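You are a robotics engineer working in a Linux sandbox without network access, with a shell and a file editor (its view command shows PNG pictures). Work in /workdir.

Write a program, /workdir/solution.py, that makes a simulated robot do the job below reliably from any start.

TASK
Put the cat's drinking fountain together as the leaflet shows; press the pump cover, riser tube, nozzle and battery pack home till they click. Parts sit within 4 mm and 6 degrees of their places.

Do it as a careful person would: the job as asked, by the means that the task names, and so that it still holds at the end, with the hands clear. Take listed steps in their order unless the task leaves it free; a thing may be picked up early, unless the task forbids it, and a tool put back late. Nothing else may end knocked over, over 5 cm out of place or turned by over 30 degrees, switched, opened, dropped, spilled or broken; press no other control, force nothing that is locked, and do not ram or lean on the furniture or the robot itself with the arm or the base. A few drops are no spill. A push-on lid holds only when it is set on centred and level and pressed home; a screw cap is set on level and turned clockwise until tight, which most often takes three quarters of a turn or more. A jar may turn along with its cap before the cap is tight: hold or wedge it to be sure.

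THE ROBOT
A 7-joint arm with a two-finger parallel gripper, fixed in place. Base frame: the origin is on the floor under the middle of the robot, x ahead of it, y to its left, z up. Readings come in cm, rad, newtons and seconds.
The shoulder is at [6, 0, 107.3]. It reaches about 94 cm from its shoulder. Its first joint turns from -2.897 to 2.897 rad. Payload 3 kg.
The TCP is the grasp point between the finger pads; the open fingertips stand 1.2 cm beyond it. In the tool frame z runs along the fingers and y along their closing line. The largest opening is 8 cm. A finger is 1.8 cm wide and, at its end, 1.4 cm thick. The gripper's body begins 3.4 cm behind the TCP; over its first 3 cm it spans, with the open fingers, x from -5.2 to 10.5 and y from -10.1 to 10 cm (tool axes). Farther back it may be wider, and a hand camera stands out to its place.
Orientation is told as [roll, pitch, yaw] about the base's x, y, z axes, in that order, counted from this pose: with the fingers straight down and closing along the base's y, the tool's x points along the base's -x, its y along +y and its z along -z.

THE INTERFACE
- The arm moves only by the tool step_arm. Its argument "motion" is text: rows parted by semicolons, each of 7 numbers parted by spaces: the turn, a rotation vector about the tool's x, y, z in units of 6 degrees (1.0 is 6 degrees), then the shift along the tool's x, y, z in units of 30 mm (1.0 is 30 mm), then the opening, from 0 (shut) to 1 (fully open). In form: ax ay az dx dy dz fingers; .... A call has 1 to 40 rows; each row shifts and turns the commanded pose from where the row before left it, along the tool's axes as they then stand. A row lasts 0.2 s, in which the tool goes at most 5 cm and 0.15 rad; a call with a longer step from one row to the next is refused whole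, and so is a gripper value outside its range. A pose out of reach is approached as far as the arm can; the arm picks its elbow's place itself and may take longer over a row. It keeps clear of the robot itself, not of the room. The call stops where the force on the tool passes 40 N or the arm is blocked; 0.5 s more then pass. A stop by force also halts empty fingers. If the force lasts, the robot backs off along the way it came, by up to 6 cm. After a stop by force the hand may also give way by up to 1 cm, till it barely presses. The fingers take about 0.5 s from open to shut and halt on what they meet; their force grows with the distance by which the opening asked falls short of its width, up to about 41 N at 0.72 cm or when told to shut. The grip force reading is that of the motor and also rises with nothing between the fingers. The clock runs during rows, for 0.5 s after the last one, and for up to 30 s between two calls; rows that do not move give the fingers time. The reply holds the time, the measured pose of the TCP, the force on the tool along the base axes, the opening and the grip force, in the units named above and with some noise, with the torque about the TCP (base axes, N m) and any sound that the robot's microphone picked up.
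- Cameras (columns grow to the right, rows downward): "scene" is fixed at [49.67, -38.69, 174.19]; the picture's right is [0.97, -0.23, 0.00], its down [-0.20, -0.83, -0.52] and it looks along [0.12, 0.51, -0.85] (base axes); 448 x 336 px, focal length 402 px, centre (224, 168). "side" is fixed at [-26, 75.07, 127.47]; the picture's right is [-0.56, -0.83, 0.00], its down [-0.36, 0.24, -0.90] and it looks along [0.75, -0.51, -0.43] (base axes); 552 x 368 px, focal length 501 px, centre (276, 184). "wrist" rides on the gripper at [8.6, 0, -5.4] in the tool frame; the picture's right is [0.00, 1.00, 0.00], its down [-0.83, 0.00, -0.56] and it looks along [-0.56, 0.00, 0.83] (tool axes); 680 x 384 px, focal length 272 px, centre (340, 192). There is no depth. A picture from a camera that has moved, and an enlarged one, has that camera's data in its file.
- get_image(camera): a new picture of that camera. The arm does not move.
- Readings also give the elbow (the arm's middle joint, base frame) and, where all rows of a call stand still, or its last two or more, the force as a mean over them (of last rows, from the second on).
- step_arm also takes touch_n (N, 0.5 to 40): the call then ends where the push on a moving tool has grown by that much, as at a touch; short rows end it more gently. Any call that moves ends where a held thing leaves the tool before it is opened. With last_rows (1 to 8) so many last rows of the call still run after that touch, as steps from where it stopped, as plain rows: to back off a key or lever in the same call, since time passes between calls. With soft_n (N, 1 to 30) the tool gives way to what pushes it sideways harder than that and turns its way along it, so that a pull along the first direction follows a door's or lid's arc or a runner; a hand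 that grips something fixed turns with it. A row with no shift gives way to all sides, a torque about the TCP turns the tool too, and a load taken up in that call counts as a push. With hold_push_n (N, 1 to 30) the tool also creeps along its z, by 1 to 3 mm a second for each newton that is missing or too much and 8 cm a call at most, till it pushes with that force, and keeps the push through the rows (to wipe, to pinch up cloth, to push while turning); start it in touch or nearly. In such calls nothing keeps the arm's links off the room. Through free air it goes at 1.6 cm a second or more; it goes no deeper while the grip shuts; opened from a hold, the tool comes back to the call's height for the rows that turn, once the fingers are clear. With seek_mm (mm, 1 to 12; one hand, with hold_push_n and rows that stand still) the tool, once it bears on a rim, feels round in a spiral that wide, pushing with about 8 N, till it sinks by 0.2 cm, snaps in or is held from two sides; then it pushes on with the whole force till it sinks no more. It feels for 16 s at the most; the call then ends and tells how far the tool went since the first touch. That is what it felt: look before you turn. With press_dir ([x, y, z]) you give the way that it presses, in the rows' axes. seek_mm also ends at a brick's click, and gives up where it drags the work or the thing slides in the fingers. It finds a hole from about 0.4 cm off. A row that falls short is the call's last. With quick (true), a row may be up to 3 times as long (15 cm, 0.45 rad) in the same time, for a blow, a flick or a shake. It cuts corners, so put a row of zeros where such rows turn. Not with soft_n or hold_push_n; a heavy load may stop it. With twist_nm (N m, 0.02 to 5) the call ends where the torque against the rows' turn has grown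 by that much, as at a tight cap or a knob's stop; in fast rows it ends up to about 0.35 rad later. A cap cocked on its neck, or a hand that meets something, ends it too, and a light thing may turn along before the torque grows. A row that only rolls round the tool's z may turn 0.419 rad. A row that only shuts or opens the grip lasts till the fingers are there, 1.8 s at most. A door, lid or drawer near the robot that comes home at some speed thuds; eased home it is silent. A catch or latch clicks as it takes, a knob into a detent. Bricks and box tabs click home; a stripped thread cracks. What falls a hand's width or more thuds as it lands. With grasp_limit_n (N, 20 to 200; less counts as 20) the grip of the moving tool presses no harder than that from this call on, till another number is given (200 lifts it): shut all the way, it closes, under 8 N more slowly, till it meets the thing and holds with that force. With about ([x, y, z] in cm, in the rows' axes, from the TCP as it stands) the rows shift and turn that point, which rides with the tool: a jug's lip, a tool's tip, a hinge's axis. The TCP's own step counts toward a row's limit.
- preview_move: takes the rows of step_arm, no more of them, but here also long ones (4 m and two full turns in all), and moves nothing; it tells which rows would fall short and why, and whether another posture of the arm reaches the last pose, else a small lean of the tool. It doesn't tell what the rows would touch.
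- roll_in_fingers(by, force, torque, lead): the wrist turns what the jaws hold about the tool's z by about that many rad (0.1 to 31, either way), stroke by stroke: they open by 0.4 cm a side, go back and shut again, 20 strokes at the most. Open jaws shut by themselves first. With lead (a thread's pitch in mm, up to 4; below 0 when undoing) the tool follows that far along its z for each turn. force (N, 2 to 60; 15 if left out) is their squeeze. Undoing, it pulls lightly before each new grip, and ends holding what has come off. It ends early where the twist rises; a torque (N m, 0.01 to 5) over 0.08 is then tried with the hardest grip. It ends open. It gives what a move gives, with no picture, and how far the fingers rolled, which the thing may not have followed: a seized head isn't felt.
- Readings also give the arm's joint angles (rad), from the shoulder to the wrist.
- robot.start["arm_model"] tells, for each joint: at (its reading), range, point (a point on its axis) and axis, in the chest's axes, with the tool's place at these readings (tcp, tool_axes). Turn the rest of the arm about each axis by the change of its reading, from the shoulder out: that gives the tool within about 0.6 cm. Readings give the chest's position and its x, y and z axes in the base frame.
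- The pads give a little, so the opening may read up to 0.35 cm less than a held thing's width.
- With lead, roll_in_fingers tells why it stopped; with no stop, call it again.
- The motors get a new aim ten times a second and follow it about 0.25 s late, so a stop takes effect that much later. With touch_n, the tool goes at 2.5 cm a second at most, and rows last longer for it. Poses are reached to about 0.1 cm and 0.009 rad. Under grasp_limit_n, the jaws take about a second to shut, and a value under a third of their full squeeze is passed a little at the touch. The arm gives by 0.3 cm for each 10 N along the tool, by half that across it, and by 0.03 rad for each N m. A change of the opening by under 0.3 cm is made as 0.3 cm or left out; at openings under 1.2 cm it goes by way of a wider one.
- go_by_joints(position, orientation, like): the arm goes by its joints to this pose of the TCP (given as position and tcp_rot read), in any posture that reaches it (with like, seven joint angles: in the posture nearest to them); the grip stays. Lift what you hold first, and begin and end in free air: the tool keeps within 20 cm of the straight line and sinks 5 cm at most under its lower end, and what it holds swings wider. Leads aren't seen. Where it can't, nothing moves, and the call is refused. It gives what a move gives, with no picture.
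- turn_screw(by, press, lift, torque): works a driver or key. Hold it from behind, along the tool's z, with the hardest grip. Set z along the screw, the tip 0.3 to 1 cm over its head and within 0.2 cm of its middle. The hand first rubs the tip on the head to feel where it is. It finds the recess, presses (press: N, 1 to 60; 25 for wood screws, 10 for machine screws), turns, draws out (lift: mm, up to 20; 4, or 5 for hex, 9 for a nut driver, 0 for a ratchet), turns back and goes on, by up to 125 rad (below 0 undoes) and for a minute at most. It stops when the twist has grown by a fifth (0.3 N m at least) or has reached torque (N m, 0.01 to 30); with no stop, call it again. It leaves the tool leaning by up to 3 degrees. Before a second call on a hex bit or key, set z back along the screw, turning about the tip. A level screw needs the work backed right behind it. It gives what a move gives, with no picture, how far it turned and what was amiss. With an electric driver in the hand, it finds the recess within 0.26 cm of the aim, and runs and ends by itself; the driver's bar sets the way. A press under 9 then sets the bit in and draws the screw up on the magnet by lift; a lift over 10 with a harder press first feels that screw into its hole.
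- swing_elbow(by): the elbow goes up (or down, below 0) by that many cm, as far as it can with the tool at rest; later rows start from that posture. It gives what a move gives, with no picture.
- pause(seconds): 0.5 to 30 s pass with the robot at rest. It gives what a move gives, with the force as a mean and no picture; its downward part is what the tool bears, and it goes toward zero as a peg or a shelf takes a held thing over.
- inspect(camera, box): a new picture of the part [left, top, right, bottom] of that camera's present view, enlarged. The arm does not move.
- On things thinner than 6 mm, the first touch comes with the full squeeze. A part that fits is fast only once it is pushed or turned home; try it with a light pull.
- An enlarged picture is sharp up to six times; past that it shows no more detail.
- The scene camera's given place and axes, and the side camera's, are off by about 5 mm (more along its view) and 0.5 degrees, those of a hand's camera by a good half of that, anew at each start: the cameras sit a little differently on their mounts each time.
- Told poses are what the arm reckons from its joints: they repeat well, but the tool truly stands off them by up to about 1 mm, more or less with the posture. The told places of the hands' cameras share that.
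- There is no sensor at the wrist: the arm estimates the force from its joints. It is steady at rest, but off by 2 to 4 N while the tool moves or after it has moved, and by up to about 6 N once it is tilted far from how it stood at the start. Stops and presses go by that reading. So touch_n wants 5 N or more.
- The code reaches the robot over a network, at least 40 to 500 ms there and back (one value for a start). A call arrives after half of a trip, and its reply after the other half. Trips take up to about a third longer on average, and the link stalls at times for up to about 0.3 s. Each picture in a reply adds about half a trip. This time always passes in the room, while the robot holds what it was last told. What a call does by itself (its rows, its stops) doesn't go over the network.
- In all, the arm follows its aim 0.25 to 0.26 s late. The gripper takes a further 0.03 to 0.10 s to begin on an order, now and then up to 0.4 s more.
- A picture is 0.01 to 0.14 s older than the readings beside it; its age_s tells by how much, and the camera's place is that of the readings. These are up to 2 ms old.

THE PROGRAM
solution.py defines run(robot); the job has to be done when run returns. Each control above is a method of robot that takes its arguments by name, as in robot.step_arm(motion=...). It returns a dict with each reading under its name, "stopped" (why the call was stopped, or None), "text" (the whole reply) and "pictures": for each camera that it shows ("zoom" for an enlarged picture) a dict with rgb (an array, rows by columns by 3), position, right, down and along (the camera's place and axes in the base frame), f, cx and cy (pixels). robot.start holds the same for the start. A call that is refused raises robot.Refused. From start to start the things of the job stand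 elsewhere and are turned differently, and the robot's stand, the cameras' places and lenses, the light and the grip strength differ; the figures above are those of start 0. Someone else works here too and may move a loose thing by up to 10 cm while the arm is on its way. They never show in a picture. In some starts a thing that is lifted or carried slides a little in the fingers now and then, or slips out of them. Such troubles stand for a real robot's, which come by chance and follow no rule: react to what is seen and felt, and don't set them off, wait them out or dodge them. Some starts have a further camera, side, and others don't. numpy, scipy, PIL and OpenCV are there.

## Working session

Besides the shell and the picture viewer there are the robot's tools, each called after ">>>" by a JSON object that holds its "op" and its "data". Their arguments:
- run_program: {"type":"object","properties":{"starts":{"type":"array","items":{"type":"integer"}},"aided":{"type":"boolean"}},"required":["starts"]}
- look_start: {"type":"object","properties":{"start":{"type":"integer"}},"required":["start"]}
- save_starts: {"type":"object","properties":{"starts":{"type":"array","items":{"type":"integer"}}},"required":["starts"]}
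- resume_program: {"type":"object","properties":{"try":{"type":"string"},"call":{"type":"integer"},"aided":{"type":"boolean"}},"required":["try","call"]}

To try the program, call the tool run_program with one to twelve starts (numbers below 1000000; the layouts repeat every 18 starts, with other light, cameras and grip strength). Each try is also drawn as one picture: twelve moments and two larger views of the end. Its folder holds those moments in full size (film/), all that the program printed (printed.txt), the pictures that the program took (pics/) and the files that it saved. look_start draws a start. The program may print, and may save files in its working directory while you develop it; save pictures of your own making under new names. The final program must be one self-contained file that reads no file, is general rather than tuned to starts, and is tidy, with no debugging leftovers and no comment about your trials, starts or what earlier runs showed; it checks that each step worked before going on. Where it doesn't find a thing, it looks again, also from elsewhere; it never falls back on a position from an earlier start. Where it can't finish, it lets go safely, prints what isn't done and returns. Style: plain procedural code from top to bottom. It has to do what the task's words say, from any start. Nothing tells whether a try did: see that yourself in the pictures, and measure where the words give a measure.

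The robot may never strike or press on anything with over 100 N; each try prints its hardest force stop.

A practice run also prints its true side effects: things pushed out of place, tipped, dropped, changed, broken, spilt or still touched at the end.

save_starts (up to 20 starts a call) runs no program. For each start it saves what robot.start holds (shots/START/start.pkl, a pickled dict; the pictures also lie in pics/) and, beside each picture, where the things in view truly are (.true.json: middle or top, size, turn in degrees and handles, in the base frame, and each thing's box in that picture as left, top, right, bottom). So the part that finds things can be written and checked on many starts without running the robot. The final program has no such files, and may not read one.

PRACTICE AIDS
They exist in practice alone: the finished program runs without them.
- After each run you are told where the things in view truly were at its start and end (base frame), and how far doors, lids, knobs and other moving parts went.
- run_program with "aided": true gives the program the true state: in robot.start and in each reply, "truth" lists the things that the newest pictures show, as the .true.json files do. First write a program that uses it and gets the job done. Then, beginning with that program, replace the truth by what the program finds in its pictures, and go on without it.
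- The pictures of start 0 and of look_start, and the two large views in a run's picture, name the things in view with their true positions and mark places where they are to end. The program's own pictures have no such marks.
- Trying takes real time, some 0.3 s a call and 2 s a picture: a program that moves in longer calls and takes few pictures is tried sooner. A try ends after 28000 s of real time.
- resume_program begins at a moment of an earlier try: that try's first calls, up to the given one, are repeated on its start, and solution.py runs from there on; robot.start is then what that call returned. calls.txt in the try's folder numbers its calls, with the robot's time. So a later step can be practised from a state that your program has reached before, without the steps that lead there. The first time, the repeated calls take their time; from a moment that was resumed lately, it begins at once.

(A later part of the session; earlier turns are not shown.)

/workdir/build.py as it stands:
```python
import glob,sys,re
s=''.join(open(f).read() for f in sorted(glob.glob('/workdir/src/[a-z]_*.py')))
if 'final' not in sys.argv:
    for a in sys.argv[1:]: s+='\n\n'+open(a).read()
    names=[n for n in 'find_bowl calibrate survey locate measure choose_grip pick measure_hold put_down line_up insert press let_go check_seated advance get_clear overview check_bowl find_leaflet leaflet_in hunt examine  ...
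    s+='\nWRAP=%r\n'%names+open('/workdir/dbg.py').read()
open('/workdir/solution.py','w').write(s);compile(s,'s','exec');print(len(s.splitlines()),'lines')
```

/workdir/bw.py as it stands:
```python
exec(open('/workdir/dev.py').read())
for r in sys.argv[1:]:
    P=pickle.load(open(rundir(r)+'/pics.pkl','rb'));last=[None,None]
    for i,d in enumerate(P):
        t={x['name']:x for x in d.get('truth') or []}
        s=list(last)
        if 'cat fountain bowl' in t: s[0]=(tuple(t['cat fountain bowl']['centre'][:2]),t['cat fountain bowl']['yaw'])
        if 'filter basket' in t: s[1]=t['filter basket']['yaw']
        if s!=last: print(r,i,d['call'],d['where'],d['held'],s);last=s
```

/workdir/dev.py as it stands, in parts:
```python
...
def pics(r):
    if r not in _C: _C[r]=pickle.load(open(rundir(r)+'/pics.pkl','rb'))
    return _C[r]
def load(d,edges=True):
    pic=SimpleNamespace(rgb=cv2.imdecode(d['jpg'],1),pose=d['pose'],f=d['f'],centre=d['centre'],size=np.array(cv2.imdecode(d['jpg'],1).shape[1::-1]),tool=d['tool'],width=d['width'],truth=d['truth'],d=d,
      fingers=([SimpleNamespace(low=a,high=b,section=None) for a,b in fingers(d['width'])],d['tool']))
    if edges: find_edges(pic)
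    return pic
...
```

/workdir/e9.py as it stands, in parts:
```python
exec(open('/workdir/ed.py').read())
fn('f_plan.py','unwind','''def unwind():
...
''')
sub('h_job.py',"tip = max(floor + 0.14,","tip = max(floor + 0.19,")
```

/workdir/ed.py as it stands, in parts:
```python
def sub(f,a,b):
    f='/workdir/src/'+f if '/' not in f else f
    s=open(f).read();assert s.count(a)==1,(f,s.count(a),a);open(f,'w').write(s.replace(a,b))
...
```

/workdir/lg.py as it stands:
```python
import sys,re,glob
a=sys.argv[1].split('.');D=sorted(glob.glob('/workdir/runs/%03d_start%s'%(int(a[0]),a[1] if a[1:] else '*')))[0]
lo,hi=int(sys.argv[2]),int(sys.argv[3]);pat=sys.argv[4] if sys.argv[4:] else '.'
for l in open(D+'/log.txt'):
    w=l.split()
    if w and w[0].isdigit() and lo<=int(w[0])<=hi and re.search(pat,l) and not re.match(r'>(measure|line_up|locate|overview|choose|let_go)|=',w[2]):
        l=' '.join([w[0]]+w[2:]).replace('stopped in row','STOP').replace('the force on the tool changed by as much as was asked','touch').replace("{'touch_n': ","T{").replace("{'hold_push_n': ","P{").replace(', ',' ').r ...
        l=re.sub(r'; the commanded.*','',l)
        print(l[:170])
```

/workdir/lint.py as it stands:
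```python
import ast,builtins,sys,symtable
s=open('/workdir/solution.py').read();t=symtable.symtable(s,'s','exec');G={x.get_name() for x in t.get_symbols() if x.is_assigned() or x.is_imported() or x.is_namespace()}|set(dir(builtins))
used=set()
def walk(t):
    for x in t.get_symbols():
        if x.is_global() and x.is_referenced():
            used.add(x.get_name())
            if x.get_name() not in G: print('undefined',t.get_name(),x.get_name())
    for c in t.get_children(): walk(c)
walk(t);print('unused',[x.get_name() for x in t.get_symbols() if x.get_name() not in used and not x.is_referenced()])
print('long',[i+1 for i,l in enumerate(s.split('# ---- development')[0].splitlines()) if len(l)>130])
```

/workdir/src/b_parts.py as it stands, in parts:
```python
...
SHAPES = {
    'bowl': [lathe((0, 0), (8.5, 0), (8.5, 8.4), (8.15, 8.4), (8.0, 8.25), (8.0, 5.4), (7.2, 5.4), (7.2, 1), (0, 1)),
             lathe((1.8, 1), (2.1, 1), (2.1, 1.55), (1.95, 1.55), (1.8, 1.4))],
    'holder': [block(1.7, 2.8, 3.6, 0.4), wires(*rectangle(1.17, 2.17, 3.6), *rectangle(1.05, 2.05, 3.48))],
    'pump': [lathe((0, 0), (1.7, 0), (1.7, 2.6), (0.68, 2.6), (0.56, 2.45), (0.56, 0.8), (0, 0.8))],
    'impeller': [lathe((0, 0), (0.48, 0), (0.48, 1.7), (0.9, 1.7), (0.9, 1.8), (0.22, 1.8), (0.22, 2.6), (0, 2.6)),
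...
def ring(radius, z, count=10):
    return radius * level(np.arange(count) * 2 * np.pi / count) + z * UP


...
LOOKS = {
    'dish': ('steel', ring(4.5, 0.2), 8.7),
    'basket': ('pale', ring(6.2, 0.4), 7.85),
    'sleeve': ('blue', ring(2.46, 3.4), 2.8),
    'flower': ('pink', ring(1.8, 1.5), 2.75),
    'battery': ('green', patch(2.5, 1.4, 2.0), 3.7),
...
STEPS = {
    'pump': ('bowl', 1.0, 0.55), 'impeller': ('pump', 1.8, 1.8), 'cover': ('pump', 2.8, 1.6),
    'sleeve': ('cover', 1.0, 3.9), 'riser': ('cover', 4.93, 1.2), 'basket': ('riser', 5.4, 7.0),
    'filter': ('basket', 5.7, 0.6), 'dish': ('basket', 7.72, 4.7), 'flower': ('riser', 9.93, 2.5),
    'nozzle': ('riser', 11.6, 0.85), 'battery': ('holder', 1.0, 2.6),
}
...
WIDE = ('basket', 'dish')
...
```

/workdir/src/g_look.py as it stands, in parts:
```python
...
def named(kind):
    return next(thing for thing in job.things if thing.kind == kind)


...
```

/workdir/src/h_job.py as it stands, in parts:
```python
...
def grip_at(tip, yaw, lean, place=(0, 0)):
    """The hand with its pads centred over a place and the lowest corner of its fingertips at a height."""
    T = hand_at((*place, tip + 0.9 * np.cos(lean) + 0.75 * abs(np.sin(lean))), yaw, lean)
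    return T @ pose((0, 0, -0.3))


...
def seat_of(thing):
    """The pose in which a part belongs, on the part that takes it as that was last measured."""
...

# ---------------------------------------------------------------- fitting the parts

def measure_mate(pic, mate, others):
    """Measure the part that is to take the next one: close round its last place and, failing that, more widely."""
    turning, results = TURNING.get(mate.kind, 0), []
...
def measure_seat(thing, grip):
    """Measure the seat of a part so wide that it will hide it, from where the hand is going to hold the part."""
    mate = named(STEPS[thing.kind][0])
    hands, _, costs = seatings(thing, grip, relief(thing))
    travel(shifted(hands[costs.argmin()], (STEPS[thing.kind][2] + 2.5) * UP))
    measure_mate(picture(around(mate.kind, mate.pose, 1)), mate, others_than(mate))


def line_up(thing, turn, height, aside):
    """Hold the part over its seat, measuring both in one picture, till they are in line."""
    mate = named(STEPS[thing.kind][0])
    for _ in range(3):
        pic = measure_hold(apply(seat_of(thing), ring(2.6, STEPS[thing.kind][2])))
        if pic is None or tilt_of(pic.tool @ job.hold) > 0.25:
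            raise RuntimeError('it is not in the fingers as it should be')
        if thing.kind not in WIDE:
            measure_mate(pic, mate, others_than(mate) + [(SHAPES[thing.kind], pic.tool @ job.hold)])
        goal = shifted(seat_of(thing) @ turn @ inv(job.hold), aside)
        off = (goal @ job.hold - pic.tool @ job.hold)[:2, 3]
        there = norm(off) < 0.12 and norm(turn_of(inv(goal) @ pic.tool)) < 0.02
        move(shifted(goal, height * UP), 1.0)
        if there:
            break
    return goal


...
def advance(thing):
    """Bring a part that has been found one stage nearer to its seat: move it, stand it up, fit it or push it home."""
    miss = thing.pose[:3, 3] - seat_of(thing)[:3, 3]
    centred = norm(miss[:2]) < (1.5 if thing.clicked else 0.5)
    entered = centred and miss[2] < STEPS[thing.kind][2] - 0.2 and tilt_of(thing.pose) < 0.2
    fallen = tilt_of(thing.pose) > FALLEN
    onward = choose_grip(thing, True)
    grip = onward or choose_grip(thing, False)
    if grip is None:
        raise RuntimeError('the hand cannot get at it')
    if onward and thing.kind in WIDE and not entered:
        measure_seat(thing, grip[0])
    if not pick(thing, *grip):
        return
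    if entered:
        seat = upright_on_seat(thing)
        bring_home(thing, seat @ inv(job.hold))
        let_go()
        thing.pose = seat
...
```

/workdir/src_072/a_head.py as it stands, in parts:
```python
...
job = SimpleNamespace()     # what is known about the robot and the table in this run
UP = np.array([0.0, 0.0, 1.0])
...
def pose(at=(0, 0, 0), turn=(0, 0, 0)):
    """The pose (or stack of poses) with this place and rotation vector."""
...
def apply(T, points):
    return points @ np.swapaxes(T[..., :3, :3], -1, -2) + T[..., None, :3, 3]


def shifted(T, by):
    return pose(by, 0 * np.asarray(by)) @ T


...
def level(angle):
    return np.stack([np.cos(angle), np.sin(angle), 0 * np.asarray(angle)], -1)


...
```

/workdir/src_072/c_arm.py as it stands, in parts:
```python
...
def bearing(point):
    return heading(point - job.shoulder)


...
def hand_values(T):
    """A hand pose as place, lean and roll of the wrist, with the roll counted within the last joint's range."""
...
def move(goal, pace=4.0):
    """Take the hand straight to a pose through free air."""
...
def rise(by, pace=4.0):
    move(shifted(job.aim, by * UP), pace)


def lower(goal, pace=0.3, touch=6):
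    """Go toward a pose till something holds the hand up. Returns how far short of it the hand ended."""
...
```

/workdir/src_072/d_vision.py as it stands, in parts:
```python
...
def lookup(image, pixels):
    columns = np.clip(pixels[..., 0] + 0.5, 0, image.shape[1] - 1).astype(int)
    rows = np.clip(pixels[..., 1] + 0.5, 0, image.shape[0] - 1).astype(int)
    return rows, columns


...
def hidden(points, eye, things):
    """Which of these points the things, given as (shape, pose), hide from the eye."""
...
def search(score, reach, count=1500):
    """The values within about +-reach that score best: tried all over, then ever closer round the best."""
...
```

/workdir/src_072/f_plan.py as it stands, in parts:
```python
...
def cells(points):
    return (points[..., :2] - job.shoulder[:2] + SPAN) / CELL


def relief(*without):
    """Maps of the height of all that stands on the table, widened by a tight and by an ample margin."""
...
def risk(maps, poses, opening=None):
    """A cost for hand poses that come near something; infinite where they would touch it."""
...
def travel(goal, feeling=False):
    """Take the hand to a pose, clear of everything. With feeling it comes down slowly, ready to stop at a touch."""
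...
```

```bash
cd /workdir && cat > /tmp/e.py <<'E'
exec(open('/workdir/ed.py').read())
sub('h_job.py','''

# ---------------------------------------------------------------- fitting the parts
''','''

def draw_nearer(thing):
    """Hook the shut fingers inside the rim of a wide part whose hub is out of reach, and draw it toward the robot."""
    middle, maps = thing.pose[:3, 3], relief(thing)
    hands, pulls, costs = [], [], []
    for yaw, length, tip, lean in product(bearing(middle) + np.pi + np.arange(-5, 6) * 0.2, (4, 7, 10), (0.6, 1.2), (-0.6, -0.75)):
        swept = middle + ring(LOOKS[thing.kind][2], 0, 48) + np.linspace(1, length, 6)[:, None, None] * level(yaw)
        hands.append(grip_at(job.table + tip, yaw, lean, (middle + 5.3 * level(yaw))[:2]))
        pulls.append(length * level(yaw))
        far = max(norm((middle + pulls[-1] - job.shoulder)[:2]) - 82, 0)
        costs.append(np.inf if maps[0][lookup(maps[0], cells(swept))].any() else tip + far + 0.1 * length)
    hands = np.array(hands)
    best = cheapest(hands, costs + risk(relief(), hands, 0) + risk(maps, shifted(hands, np.array(pulls)), 0), 3)
    if best is None:
        raise RuntimeError('the hand cannot get at it')
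    job.opening = 0
    travel(shifted(hands[best], 3 * UP))
    lower(shifted(hands[best], -0.2 * UP), 0.2)
    move(shifted(job.aim, pulls[best] * (1 + 1 / norm(pulls[best]))), 0.6)
    rise(4)
    thing.pose = shifted(thing.pose, pulls[best])


# ---------------------------------------------------------------- fitting the parts
''')
sub('h_job.py','''    if grip is None:
        raise RuntimeError('the hand cannot get at it')
    if onward and thing.kind in WIDE and not entered:''','''    if grip is None and thing.kind in WIDE and thing.pose[2, 3] < job.table + 0.3:
        draw_nearer(thing)
        return
    if grip is None:
        raise RuntimeError('the hand cannot get at it')
    if onward and thing.kind in (*WIDE, 'filter') and not fallen and not entered:''')
sub('h_job.py','''    """Measure the seat of a part so wide that it will hide it, from where the hand is going to hold the part."""''',
 '''    """Measure a seat that may be hidden later on, from above where the hand is going to hold the part."""''')
sub('h_job.py','''(STEPS[thing.kind][2] + 2.5) * UP))
    measure_mate''','''max(STEPS[thing.kind][2] + 2.5, 7.2) * UP))
    measure_mate''')
sub('h_job.py','''        if thing.kind not in WIDE:
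            measure_mate(''','''        rim, wall = apply(seat_of(thing), ring(2.3, 0.6)), (SHAPES['bowl'], named('bowl').pose)
        walled_off = thing.kind == 'filter' and hidden(rim, pic.pose[:3, 3], [wall]).mean() > 0.15
        if thing.kind not in WIDE and not walled_off:
            measure_mate(''')
E
python3 /tmp/e.py && python3 build.py final && python3 lint.py && python3 build.py
cat > t_dn.py <<'E'
exec(open('dev.py').read())
# how often is the pocket walled off, and what were the fits there
rows=[]
for r in (72,73,74):
  for D in sorted(glob.glob('/workdir/runs/%03d_*'%r)):
    P=pickle.load(open(D+'/pics.pkl','rb'))
    for i,d in enumerate(P):
        if 'line_up' in d['where'] and d['held']=='filter' and len(d['fits'])>1:
            job.table=d['table'];job.things=[SimpleNamespace(kind=k,pose=T,fitted=f) for k,T,f in d['things']]
            th=SimpleNamespace(kind='filter')
            h=hidden(apply(seat_of(th),ring(2.3,.6)),d['pose'][:3,3],[(SHAPES['bowl'],named('bowl').pose)]).mean()
            rows.append((round(h,1),d['fits'][1]['q']))
rows=np.array(rows)
for h in np.unique(rows[:,0]): q=rows[rows[:,0]==h,1];print(h,len(q),q.min().round(2),np.median(q).round(2))
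exec(open('t_pd.py').read().split("if __name__")[0].split('\n',1)[1])
d=pics('74.33')[66];job.shoulder=np.array([6,0,107.3]);job.table=d['table'];job.leaflet=d['leaflet']
job.things=[SimpleNamespace(kind=k,pose=T,fitted=f,mishaps=0) for k,T,f in d['things']];b=named('basket');b.pose=d['fits'][-1]['T']
def cheapest(h,c,l):
    o=np.argsort(c)[:4];print(np.isfinite(c).sum(),c[o],[hand_values(h[i]).round(2) for i in o[:2]])
for extra in (0,1.5,3):
    b.pose=shifted(d['fits'][-1]['T'],extra*level(bearing(b.pose[:3,3])))
    try: draw_nearer(b)
    except RuntimeError: pass
E
python3 t_dn.py
```

```text
1729 lines
unused ['run']
long [1449]
1806 lines
0.0 87 0.45 0.54
0.1 1 0.54 0.54
0.2 1 0.51 0.51
0.3 10 0.32 0.47
0.4 15 0.24 0.41
0.5 9 0.22 0.46
0.6 2 0.53 0.59
0.7 1 0.0 0.0
0.9 1 0.43 0.43
1.0 1 0.0 0.0
36 [4.948 5.065 5.281 5.389] [array([27.93, 83.78, 76.64, -0.  , -0.75,  0.  ,  3.14]), array([26.89, 84.17, 76.64, -0.16, -0.73,  0.  ,  2.93])]
12 [6.877 7.069 7.274 7.748] [array([28.3 , 85.24, 76.64, -0.  , -0.75,  0.  ,  3.14]), array([27.27, 85.62, 76.64, -0.16, -0.73,  0.  ,  2.93])]
0 [inf inf inf inf] [array([24.88, 90.32, 76.06, -0.52, -0.3 ,  0.  ,  2.09]), array([24.84, 90.31, 76.04, -0.65, -0.37,  0.  ,  2.09])]
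```

```bash
cd /workdir && cat > /tmp/e.py <<'E'
exec(open('/workdir/ed.py').read())
sub('h_job.py','''    hands, pulls, costs = [], [], []
    for yaw, length, tip, lean in product(bearing(middle) + np.pi + np.arange(-5, 6) * 0.2, (4, 7, 10), (0.6, 1.2), (-0.6, -0.75)):''',
'''    yaws, hands, pulls, costs = bearing(middle) + np.pi + np.arange(-5, 6) * 0.2, [], [], []
    for yaw, length, tip, lean in product(yaws, (4, 7, 10), (0.6, 1.2), (-0.6, -0.75)):''')
E
python3 /tmp/e.py && python3 build.py final && python3 lint.py && python3 build.py && sed -i "s/find_flats measure_seat'/find_flats measure_seat draw_nearer'/" build.py && python3 build.py
```

```text
1729 lines
unused ['run']
long []
1806 lines
1806 lines
```

>>> {"op": "run_program", "data": {"starts": [33,32,36,37,38,39], "aided": true}}

```text
start 33: the program ran to its end; ended at 1102 s after 723 calls; force stops 0; side effects: none; picture: runs/075_start33/film.png
truly, at the start (base frame, cm): cat fountain bowl middle [42.2, 51.1, 78.2], turned -38.0 degrees; fountain pump middle [13.5, 47.5, 75.3], turned 5.0 degrees; impeller middle [46.9, 68.7, 75.3], turned -152.0 degrees; foam sleeve middle [7.9, 62.2, 75.7], turned -19.0 degrees; filter basket middle [25.5, 81.0, 75.7], turned -24.0 degrees; carbon filter middle [55.0, 22.1, 74.8], turned -50.0 degrees; carbon filter middle [42.5, 27.6, 74.8], turned -164.0 degrees; carbon filter middle [72.7, 17.2, 74.8], turned -75.0 degrees; steel drinking dish middle [81.4, 32.2, 75.1], turned 12.0 degrees; flower spout middle [53.4, 62.7, 74.8], turned -33.0 degrees; pump cover middle [31.1, 62.7, 75.6], turned 72.0 degrees; riser tube middle [26.0, 48.9, 74.9], turned -54.0 degrees; nozzle middle [30.4, 36.2, 74.8], turned 86.0 degrees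; battery pack middle [59.1, 37.5, 75.0], turned -132.0 degrees
truly, at the end (base frame, cm): cat fountain bowl middle [42.2, 51.1, 78.2], turned -38.0 degrees; fountain pump middle [40.9, 52.1, 76.3], turned -21.0 degrees; impeller middle [40.9, 52.1, 77.1], turned 37.0 degrees; foam sleeve middle [40.8, 52.1, 76.7], turned -73.0 degrees; filter basket middle [41.0, 52.0, 81.1], turned -38.0 degrees; carbon filter middle [43.7, 55.5, 80.5], turned -5.0 degrees; carbon filter middle [42.7, 47.8, 80.5], turned 105.0 degrees; carbon filter middle [36.5, 52.6, 80.5], turned 82.0 degrees; steel drinking dish middle [40.9, 52.0, 82.8], turned 37.0 degrees; flower spout middle [41.0, 51.9, 84.7], turned 20.0 degrees; pump cover middle [40.9, 52.1, 78.5], turned -10.0 degrees; riser tube middle [40.9, 52.0, 82.7], turned 171.0 degrees; nozzle middle [40.9, 52.0, 86.5], turned 77.0 degrees; battery pack middle [49.0, 45.8, 78.1], turned 142.0 degrees; fountain leaflet middle [63.3, 73.4, 87.3], turned -45.0 degrees; small drying block middle [15.7, 58.9, 74.8], turned -45.0 degrees
The filter: it is no longer where it was.
The filter: it slipped out of the fingers.
A view was left out: there is no way to look there.
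A view was left out: there is no way to look there.
A view was left out: there is no way to look there.
The flower: its seat is not where it was.
The fountain is put together.
calls 723 pics 155 cpu 110 t 1101.5

start 32: the program ran to its end; ended at 740 s after 608 calls; force stops 0; side effects: none; picture: runs/075_start32/film.png
truly, at the start (base frame, cm): cat fountain bowl middle [17.7, 59.9, 78.2], turned 86.0 degrees; fountain pump middle [7.1, 45.4, 75.3], turned 179.0 degrees; impeller middle [17.5, 42.5, 75.3], turned -91.0 degrees; foam sleeve middle [0.4, 57.9, 75.7], turned -119.0 degrees; filter basket middle [-18.3, 76.0, 75.7], turned 27.0 degrees; carbon filter middle [40.4, 47.3, 74.8], turned 76.0 degrees; carbon filter middle [31.3, 39.6, 74.8], turned -160.0 degrees; carbon filter middle [66.4, 61.2, 74.8], turned -70.0 degrees; steel drinking dish middle [46.7, 64.1, 75.1], turned 85.0 degrees; flower spout middle [63.8, 41.3, 74.8], turned 33.0 degrees; pump cover middle [0.3, 67.1, 75.6], turned 102.0 degrees; riser tube middle [10.3, 36.6, 74.9], turned 169.0 degrees; nozzle middle [25.1, 43.1, 74.8], turned 5.0 degrees; battery pack middle [50.6, 48.4, 75.0], turned 5.0 degrees
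truly, at the end (base frame, cm): cat fountain bowl middle [26.0, 57.1, 78.2], turned 88.0 degrees; fountain pump middle [26.0, 55.3, 76.3], turned -120.0 degrees; foam sleeve middle [26.0, 55.4, 76.7], turned -151.0 degrees; filter basket middle [26.0, 55.3, 81.1], turned -32.0 degrees; carbon filter middle [28.5, 59.0, 80.5], turned 119.0 degrees; carbon filter middle [21.6, 55.4, 80.5], turned -56.0 degrees; carbon filter middle [28.2, 51.4, 80.5], turned 3.0 degrees; steel drinking dish middle [26.1, 55.3, 82.8], turned 97.0 degrees; flower spout middle [26.0, 55.3, 84.7], turned 80.0 degrees; pump cover middle [26.0, 55.3, 78.4], turned 57.0 degrees; riser tube middle [26.0, 55.3, 82.7], turned 91.0 degrees; nozzle middle [26.0, 55.3, 86.5], turned 89.0 degrees; battery pack middle [26.3, 65.8, 78.1], turned -92.0 degrees; fountain leaflet middle [21.9, 86.4, 87.3], turned -3.0 degrees; small drying block middle [-5.5, 42.8, 74.8], turned 0.0 degrees
The pump: something is in the way.
The fountain is put together.
calls 608 pics 129 cpu 75 t 739.5

start 36: the program ran to its end; ended at 681 s after 565 calls; force stops 0; side effects: none; picture: runs/075_start36/film.png
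truly, at the start (base frame, cm): cat fountain bowl middle [59.8, 24.7, 78.2], turned -45.0 degrees; fountain pump middle [46.7, 36.2, 75.3], turned 128.0 degrees; impeller middle [37.1, 40.9, 75.3], turned -83.0 degrees; foam sleeve middle [32.6, 49.0, 75.7], turned -138.0 degrees; filter basket middle [41.8, 59.5, 75.7], turned 44.0 degrees; carbon filter middle [49.4, 8.5, 74.8], turned 63.0 degrees; carbon filter middle [66.6, 0.6, 74.8], turned 65.0 degrees; carbon filter middle [70.5, 9.5, 74.8], turned -153.0 degrees; steel drinking dish middle [88.8, 14.0, 75.1], turned -29.0 degrees; flower spout middle [74.4, -5.2, 74.8], turned -25.0 degrees; pump cover middle [47.0, 16.8, 75.6], turned 134.0 degrees; riser tube middle [38.7, 21.7, 74.9], turned -172.0 degrees; nozzle middle [76.3, 27.5, 74.8], turned -49.0 degrees; battery pack middle [56.1, -2.9, 75.0], turned -145.0 degrees
truly, at the end (base frame, cm): cat fountain bowl middle [59.8, 24.7, 78.2], turned -45.0 degrees; fountain pump middle [58.5, 26.1, 76.3], turned 174.0 degrees; impeller middle [58.5, 26.1, 77.1], turned -104.0 degrees; foam sleeve middle [58.5, 25.9, 76.7], turned 130.0 degrees; filter basket middle [58.5, 26.2, 81.1], turned -45.0 degrees; carbon filter middle [54.2, 27.3, 80.6], turned -146.0 degrees; carbon filter middle [59.7, 21.9, 80.5], turned -10.0 degrees; carbon filter middle [61.7, 29.4, 80.6], turned -123.0 degrees; steel drinking dish middle [58.5, 26.1, 82.8], turned -14.0 degrees; flower spout middle [58.5, 26.1, 84.7], turned 6.0 degrees; pump cover middle [58.5, 26.1, 78.4], turned 150.0 degrees; riser tube middle [58.5, 26.1, 82.7], turned 16.0 degrees; nozzle middle [58.5, 26.1, 86.5], turned -64.0 degrees; battery pack middle [65.9, 18.6, 78.1], turned 135.0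 degrees; fountain leaflet middle [77.9, 50.8, 87.3], turned -46.0 degrees; small drying block middle [33.4, 34.2, 74.8], turned -45.0 degrees
The sleeve: it slipped out of the fingers.
The fountain is put together.
calls 565 pics 124 cpu 73 t 681.4

start 37: the program ran to its end; ended at 722 s after 577 calls; force stops 0; side effects: none; picture: runs/075_start37/film.png
truly, at the start (base frame, cm): cat fountain bowl middle [25.4, 61.2, 78.2], turned -92.0 degrees; fountain pump middle [4.1, 63.9, 75.3], turned 159.0 degrees; impeller middle [13.6, 64.2, 75.3], turned 102.0 degrees; foam sleeve middle [13.4, 40.5, 75.7], turned 58.0 degrees; filter basket middle [-10.1, 73.5, 75.7], turned -7.0 degrees; carbon filter middle [46.1, 43.5, 74.8], turned -28.0 degrees; carbon filter middle [64.3, 49.1, 74.8], turned 43.0 degrees; carbon filter middle [41.6, 63.6, 74.8], turned 139.0 degrees; steel drinking dish middle [57.3, 68.3, 75.1], turned 9.0 degrees; flower spout middle [30.5, 42.9, 74.8], turned -140.0 degrees; pump cover middle [-6.8, 52.7, 75.6], turned 87.0 degrees; riser tube middle [8.4, 50.8, 74.9], turned 109.0 degrees; nozzle middle [40.9, 69.9, 74.8], turned -53.0 degrees; battery pack middle [55.1, 45.7, 75.0], turned -45.0 degrees; small drying block middle [-0.5, 47.8, 74.8], turned 0.0 degrees
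truly, at the end (base frame, cm): cat fountain bowl middle [25.4, 61.2, 78.2], turned -92.0 degrees; fountain pump middle [25.4, 63.0, 76.3], turned 138.0 degrees; impeller middle [25.4, 63.0, 77.1], turned -12.0 degrees; foam sleeve middle [25.4, 62.9, 76.7], turned 58.0 degrees; filter basket middle [25.3, 63.0, 81.1], turned 147.0 degrees; carbon filter middle [29.9, 62.8, 80.6], turned -76.0 degrees; carbon filter middle [22.9, 59.2, 80.5], turned 55.0 degrees; steel drinking dish middle [25.4, 63.0, 82.8], turned 21.0 degrees; flower spout middle [25.3, 63.0, 84.7], turned -129.0 degrees; pump cover middle [25.4, 63.0, 78.4], turned 48.0 degrees; riser tube middle [25.4, 63.0, 82.7], turned 18.0 degrees; nozzle middle [25.4, 63.0, 86.5], turned -144.0 degrees; battery pack middle [25.1, 52.6, 78.1], turned 87.0 degrees; small drying block middle [-0.5, 47.8, 74.8], turned 0.0 degrees; fountain leaflet middle [25.7, 91.9, 87.3], turned 3.0 degrees
The basket: its seat cannot be reached with this grip.
The fountain is put together.
calls 577 pics 120 cpu 71 t 721.5

start 38: the program ran to its end; ended at 823 s after 635 calls; force stops 0; side effects: none; picture: runs/075_start38/film.png
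truly, at the start (base frame, cm): cat fountain bowl middle [49.9, -24.4, 78.2], turned -90.0 degrees; fountain pump middle [47.3, 7.9, 75.3], turned -15.0 degrees; impeller middle [47.4, -0.9, 75.3], turned 99.0 degrees; foam sleeve middle [35.0, -10.6, 75.7], turned -13.0 degrees; filter basket middle [59.4, -2.1, 75.7], turned 90.0 degrees; carbon filter middle [34.0, -48.7, 74.8], turned 32.0 degrees; carbon filter middle [62.8, -44.9, 74.8], turned 43.0 degrees; carbon filter middle [33.0, -60.4, 74.8], turned -59.0 degrees; steel drinking dish middle [49.0, -51.1, 75.1], turned 179.0 degrees; flower spout middle [32.3, -37.3, 74.8], turned -167.0 degrees; pump cover middle [53.5, 14.8, 75.6], turned -23.0 degrees; riser tube middle [44.0, -7.5, 74.9], turned 125.0 degrees; nozzle middle [32.9, -26.6, 74.8], turned -174.0 degrees; battery pack middle [64.1, -61.0, 75.0], turned 157.0 degrees
truly, at the end (base frame, cm): cat fountain bowl middle [49.8, -24.5, 78.2], turned -92.0 degrees; fountain pump middle [49.8, -22.8, 76.3], turned -55.0 degrees; impeller middle [49.8, -22.8, 77.1], turned 36.0 degrees; foam sleeve middle [49.9, -22.7, 76.7], turned -33.0 degrees; filter basket middle [49.7, -22.9, 81.1], turned 35.0 degrees; carbon filter middle [47.2, -19.2, 80.5], turned 44.0 degrees; carbon filter middle [47.8, -27.0, 80.5], turned -108.0 degrees; steel drinking dish middle [49.7, -22.9, 82.8], turned -167.0 degrees; flower spout middle [49.8, -22.9, 84.7], turned -132.0 degrees; pump cover middle [49.8, -22.8, 78.5], turned -71.0 degrees; riser tube middle [49.8, -22.8, 82.7], turned -61.0 degrees; nozzle middle [49.8, -22.9, 86.5], turned -172.0 degrees; battery pack middle [49.6, -33.1, 78.1], turned 88.0 degrees; fountain leaflet middle [81.1, -34.0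, 87.3], turned -90.0 degrees; small drying block middle [37.8, 0.5, 74.8], turned -90.0 degrees
The dish: it does not seem to sit home.
The fountain is put together.
calls 635 pics 127 cpu 99 t 823.2

start 39: the program ran to its end; ended at 654 s after 527 calls; force stops 0; side effects: none; picture: runs/075_start39/film.png
truly, at the start (base frame, cm): cat fountain bowl middle [31.6, 54.0, 78.2], turned 2.0 degrees; fountain pump middle [-4.7, 36.8, 75.3], turned 93.0 degrees; impeller middle [12.3, 35.4, 75.3], turned -34.0 degrees; foam sleeve middle [13.7, 46.9, 75.7], turned 86.0 degrees; filter basket middle [-0.9, 61.1, 75.7], turned -178.0 degrees; carbon filter middle [28.8, 69.3, 74.8], turned 75.0 degrees; carbon filter middle [37.7, 36.7, 74.8], turned -70.0 degrees; carbon filter middle [54.9, 39.7, 74.8], turned -51.0 degrees; steel drinking dish middle [62.6, 61.9, 75.1], turned 93.0 degrees; flower spout middle [65.0, 38.5, 74.8], turned -121.0 degrees; pump cover middle [21.3, 37.8, 75.6], turned 46.0 degrees; riser tube middle [-15.4, 43.6, 74.9], turned 44.0 degrees; nozzle middle [45.8, 57.0, 74.8], turned -88.0 degrees; battery pack middle [48.2, 42.6, 75.0], turned 91.0 degrees
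truly, at the end (base frame, cm): cat fountain bowl middle [31.7, 54.1, 78.2], turned 2.0 degrees; fountain pump middle [29.9, 54.0, 76.3], turned 46.0 degrees; impeller middle [29.8, 54.0, 77.1], turned -78.0 degrees; foam sleeve middle [29.9, 54.1, 76.7], turned 85.0 degrees; filter basket middle [30.0, 54.0, 81.1], turned 121.0 degrees; carbon filter middle [29.9, 58.5, 80.6], turned -74.0 degrees; carbon filter middle [33.9, 51.8, 80.6], turned -159.0 degrees; carbon filter middle [26.2, 51.6, 80.5], turned -36.0 degrees; steel drinking dish middle [30.0, 53.9, 82.8], turned 106.0 degrees; flower spout middle [29.9, 54.0, 84.7], turned -84.0 degrees; pump cover middle [29.9, 54.0, 78.4], turned 32.0 degrees; riser tube middle [29.9, 54.0, 82.7], turned 62.0 degrees; nozzle middle [29.9, 54.0, 86.5], turned 156.0 degrees; battery pack middle [40.3, 54.3, 78.1], turned -179.0 degrees; fountain leaflet middle [29.2, 86.5, 87.3], turned 4.0 degrees; small drying block middle [4.5, 42.8, 74.8], turned 0.0 degrees
The fountain is put together.
calls 527 pics 107 cpu 70 t 654.0
```

```bash
cd /workdir; python3 rep.py 75 | grep -v "battery examine\|riser examine"; python3 bw.py 75.38 | cut -c1-120; python3 lg.py 75.38 300 470 'bring_home|seek|dish q|basket q|STOP|stopped|!' | sed -e 's/ Q .*//' | cut -c1-140 | awk '/bring_home dish/{on=1} on' | head -24
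```

```text
== 075_start32 ['The fountain is put together.', 'calls 608 pics 129 cpu 75 t 739.5']
   37 pump 54! something is in the way put_down 
   80 pump examine L 
   420 dish L seek 
   476 nozzle put_down 
== 075_start33 ['The fountain is put together.', 'calls 723 pics 155 cpu 110 t 1101.5']
   61 impeller put_down 
   313 filter 329! it is no longer where it was 
   344 filter hunt examine L 
   430 filter 450! it slipped out of the fingers 
   464 filter hunt examine examine L 
   507 dish L seek 
   538 flower L 556! its seat is not where it was put_down 
   582 flower examine L work_down 
== 075_start36 ['The fountain is put together.', 'calls 565 pics 124 cpu 73 t 681.4']
   121 sleeve 135! it slipped out of the fingers 
   150 sleeve hunt examine L 
== 075_start37 ['The fountain is put together.', 'calls 577 pics 120 cpu 71 t 721.5']
   245 basket 263! its seat cannot be reached with this grip put_down 
   289 basket examine L work_down 
   418 dish L seek 
== 075_start38 ['The fountain is put together.', 'calls 635 pics 127 cpu 99 t 823.2']
   405 dish L seek 435! it does not seem to sit home 
   449 dish examine 
== 075_start39 ['The fountain is put together.', 'calls 527 pics 107 cpu 70 t 654.0']
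   359 dish L seek 
75.38 0 3 find_bowl/overview None [((49.9, -24.4), -90.0), 90.0]
75.38 60 313 advance/insert/line_up/measure_hold basket [((49.9, -24.4), -90.0), 30.0]
75.38 85 435 advance/check_seated None [((49.7, -24.2), -93.0), 33.0]
75.38 94 472 advance/check_seated None [((49.8, -24.5), -92.0), 35.0]
428 >bring_home dish
430 step 10 P{10 'seek_mm': 3} [50.08 -22.41 83.42] [-0.005 -0.007 -0.522] F [1.2 -2.3 -1.0] w 2.89 44.2 STOP 10: it sank and bears again or
435 fit#85 dish q0.82 d [ 0.07 0.36 -0.01] [ 0.2 -0.3 0 ] ERR [0.02 -0.09 0.04] tilt 0.3/0
435 ! it does not seem to sit home
435 ! it does not seem to sit home
458 fit#92 dish q0.81 d [-0.01 0.06 -0.03] [ -0.3 -0.3 154.3] ERR [0.01 -0.04 0.0] tilt 0.3/0
462 fit#93 dish q0.71 d [-0.03 0 0 ] [0 0 -0.] ERR [-0.02 -0.03 0.0] tilt 0.3/0
466 >bring_home dish
```

```bash
cd /workdir && python3 lg.py 75.38 424 472 'step' | sed -e 's/ Q .*//' | cut -c1-125 | awk '$1<=433 || $1>=464'; grep -h "seek_mm" runs/07[2-5]*/log.txt | head -2 | cut -c150-520; python3 - <<'E'
exec(open('/workdir/dev.py').read())
import re,collections
R=collections.defaultdict(list)
for D in sorted(glob.glob('/workdir/runs/07[02345]_*')):
    L=open(D+'/log.txt').read().splitlines();kind=None
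    if '072_start21' in D: continue
    pos=lambda l:np.array(eval(re.search(r'\[[-\d., ]+\]',l).group()))
    for i,l in enumerate(L):
        if '>bring_home' in l: kind=l.split()[-1];start=pos([x for x in L[:i] if ' step ' in x][-1])
        if 'seek_mm' in l:
            a,b=pos(L[i-1]),pos(l);R[kind].append('%.2f/%.2f'%(norm((b-a)[:2]),(a-b)[2]))
for k,v in R.items(): print(k,' '.join(v))
E
```

```text
424 step 3 [48.9 -51.19 90.39] [-0.002 0.004 -0.789] F [2.1 -3.6 -3.0] w 2.89 43.4
425 step 8 [49.88 -22.71 90.49] [-0.002 0.0 -0.529] F [1.5 -2.2 -2.4] w 2.89 44.0
426 step 2 T{8} [49.92 -22.81 89.92] [-0.002 0.0 -0.531] F [0.7 -3.8 -2.9] w 2.89 43.2
428 step 1 [49.94 -22.79 89.08] [-0.002 0.0 -0.531] F [1.9 -2.2 -2.0] w 2.89 43.3
429 step 28 T{6} [49.97 -22.76 83.94] [0.0 0.0 -0.531] F [2.3 -1.1 2.9] w 2.89 43.7
430 step 10 P{10 'seek_mm': 3} [50.08 -22.41 83.42] [-0.005 -0.007 -0.522] F [1.2 -2.3 -1.0] w 2.89 44.2 STOP 10: it sank and
431 step 1 [50.09 -22.41 83.41] [-0.005 -0.007 -0.522] F [0.2 -1.5 -0.8] w 4.22 0.0
432 step 3 [50.03 -22.4 85.86] [-0.005 -0.007 -0.522] F [0.4 -4.0 -2.1] w 4.22 0.0
433 step 2 [50.06 -22.44 89.88] [-0.005 -0.007 -0.52] F [1.4 -2.9 -0.7] w 4.22 0.1
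464 step 6 T{7} [50.03 -22.4 83.68] [0.004 -0.003 -0.189] F [1.5 -2.7 0.3] w 4.49 0.1
465 step 1 {'grasp_limit_n': 20} [50.03 -22.4 83.68] [0.002 -0.003 -0.189] F [1.5 -2.9 0.4] w 2.96 18.2
466 step 1 {'grasp_limit_n': 200} [50.05 -22.51 83.67] [0.004 -0.003 -0.189] F [2.7 -7.5 -0.6] w 2.99 44.0
467 step 3 T{6} [50.11 -22.8 83.73] [-0.003 0.004 -0.188] F [1.0 -2.5 -2.8] w 2.99 43.8
468 step 1 [50.11 -22.8 83.73] [-0.003 0.004 -0.188] F [1.0 -2.7 -1.2] w 4.28 0.1
469 step 3 [50.08 -22.75 86.23] [-0.003 0.002 -0.188] F [1.9 -4.0 -2.7] w 4.28 0.1
470 step 2 [50.05 -22.76 90.21] [-0.003 0.004 -0.188] F [-0.2 -1.9 -0.7] w 4.28 0.0
471 step 1 [50.05 -22.77 90.2] [-0.003 0.004 -0.188] F [-0.1 -2.0 -0.6] w 7.99 0.1
10: it sank and bears again, or is held from two sides; the commanded pose is now the measured one time: 437.0|position: [25.23, 62.85, 83.81]|tcp_rot: [0.003, -0.459, 1.265]|force: [0.5, -0.3, -0.1]|mean force: [0.5, -1.58, 5.69]|ft_torque: [-0.3, 0.01, 0.02]|width: 2.9|finger_force: 30.9|joint angles: [1.007, 0.604, 0.183, 2.044, -0.747, 0.063, 0.606]|elb Q 1.0 0.6 0
ow 10: it sank and bears again, or is held from two sides; the commanded pose is now the measured one time: 661.9|position: [29.05, 48.41, 81.63]|tcp_rot: [-0.005, -0.002, -3.095]|force: [-0.5, -0.3, 2.5]|mean force: [-0.96, -1.57, 7.02]|ft_torque: [0.12, 0.0, -0.16]|width: 3.97|finger_force: 27.4|joint angles: [1.604, 0.463, -0.443, 2.251, 0.419, 0.501, -2.35 Q 1.6 0.
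filter 0.45/0.42 0.41/0.34
battery 0.04/0.85 0.09/1.46 0.11/1.41 0.12/0.91 0.11/0.88 0.08/0.81 0.10/1.51 0.17/0.82 0.05/0.81 0.03/0.82 0.03/0.89 0.04/0.90 0.10/1.48 0.02/0.90 0.06/1.50 0.09/1.44 0.06/0.78 0.07/0.93 0.19/1.44
dish 0.23/1.14 0.23/1.12 0.21/1.09 0.13/1.10 0.30/1.10 0.14/1.13 0.24/1.17 0.03/1.11 0.13/1.10 0.37/0.52 0.26/1.12
riser 0.04/1.01
```

```bash
cd /workdir && python3 lg.py 75.33 520 557 'fit|grip|!' | cut -c1-130; python3 lg.py 75.37 250 263 'fit|grip|!|preview|go_by' | cut -c1-250; python3 - <<'E'
exec(open('/workdir/dev.py').read())
P=pics('75.33');print([i for i,p in enumerate(P) if 550<=p['call']<=556])
E
```

```text
527 fit#116 dish q0.65 d [ 0.15 0.01 -0.13] [ 0 -0.1 0 ] ERR [0.03 -0.02 0.08] tilt 0.4/0
529 fit#117 dish q0.65 d [0 0 -0.] [0 0 0.] ERR [0.11 -0.04 0.03] tilt 0.3/0
538 fit#118 dish q0.69 d [ 0.07 0.07 -0.01] [ 0 0.2 0 ] ERR [0.0 -0.03 0.07] tilt 0.2/0
538 fit#118 dish q0.67 d [0 0 -0.] [0 0 0.] ERR [-0.0 -0.02 0.08] tilt 0.0/0
542 fit#120 flower q0.60 d [ 0.1 -0.1 0 ] [ 0 0 -0.] ERR [0.15 -0.05 0.01] tilt 0.0/0
543 grip True ([53.53 62.56 76.02 0.11 -0.28 0.0 3.53] (7.0 5.5))
546 fit#121 flower q0.49 d [-0.07 0.03 0 ] [0 0 -0.] ERR [0.08 -0.02 0.01] tilt 0.0/0
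556 fit#122 flower q0.64 d [-0.09 0.01 0.31] [ 0 -1.2 0 ] ERR [0.02 -0.11 0.12] tilt 1.2/2
556 fit#122 riser q0.00 d [0 0 0.] [0 0 0.] ERR [-0.03 -0.02 0.04] tilt 0.0/0
556 fit#122 riser q0.00 d [0 0 0.] [0 0 0.] ERR [-0.03 -0.02 0.04] tilt 0.0/0
556 ! its seat is not where it was
556 ! its seat is not where it was
556 ! its seat is not where it was
250 fit#54 basket q0.83 d [ 0.09 0.11 0 ] [0 0 0.] ERR [-0.06 -0.04 -0.05] tilt 0.0/0
250 fit#54 basket q0.66 d [0 -0.01 0 ] [0 0 -0.2] ERR [-0.07 -0.05 -0.05] tilt 0.0/0
251 grip True ([-10.17 73.45 76.75 0.0 0.0 -0.0 0.97] (3.7 2.2))
253 fit#55 riser q0.57 d [0.04 0.03 0 ] [0 0 0.] ERR [0.02 -0.01 -0.07] tilt 0.0/0
257 fit#56 basket q0.73 d [0.01 0.06 0 ] [ 0 0 -0.] ERR [-0.06 0.01 -0.05] tilt 0.0/0
257 fit#56 basket q0.67 d [-0.01 0 0 ] [0 0 0.] ERR [-0.07 0.01 -0.05] tilt 0.0/0
263 ! its seat cannot be reached with this grip
263 ! its seat cannot be reached with this grip
[122]
```

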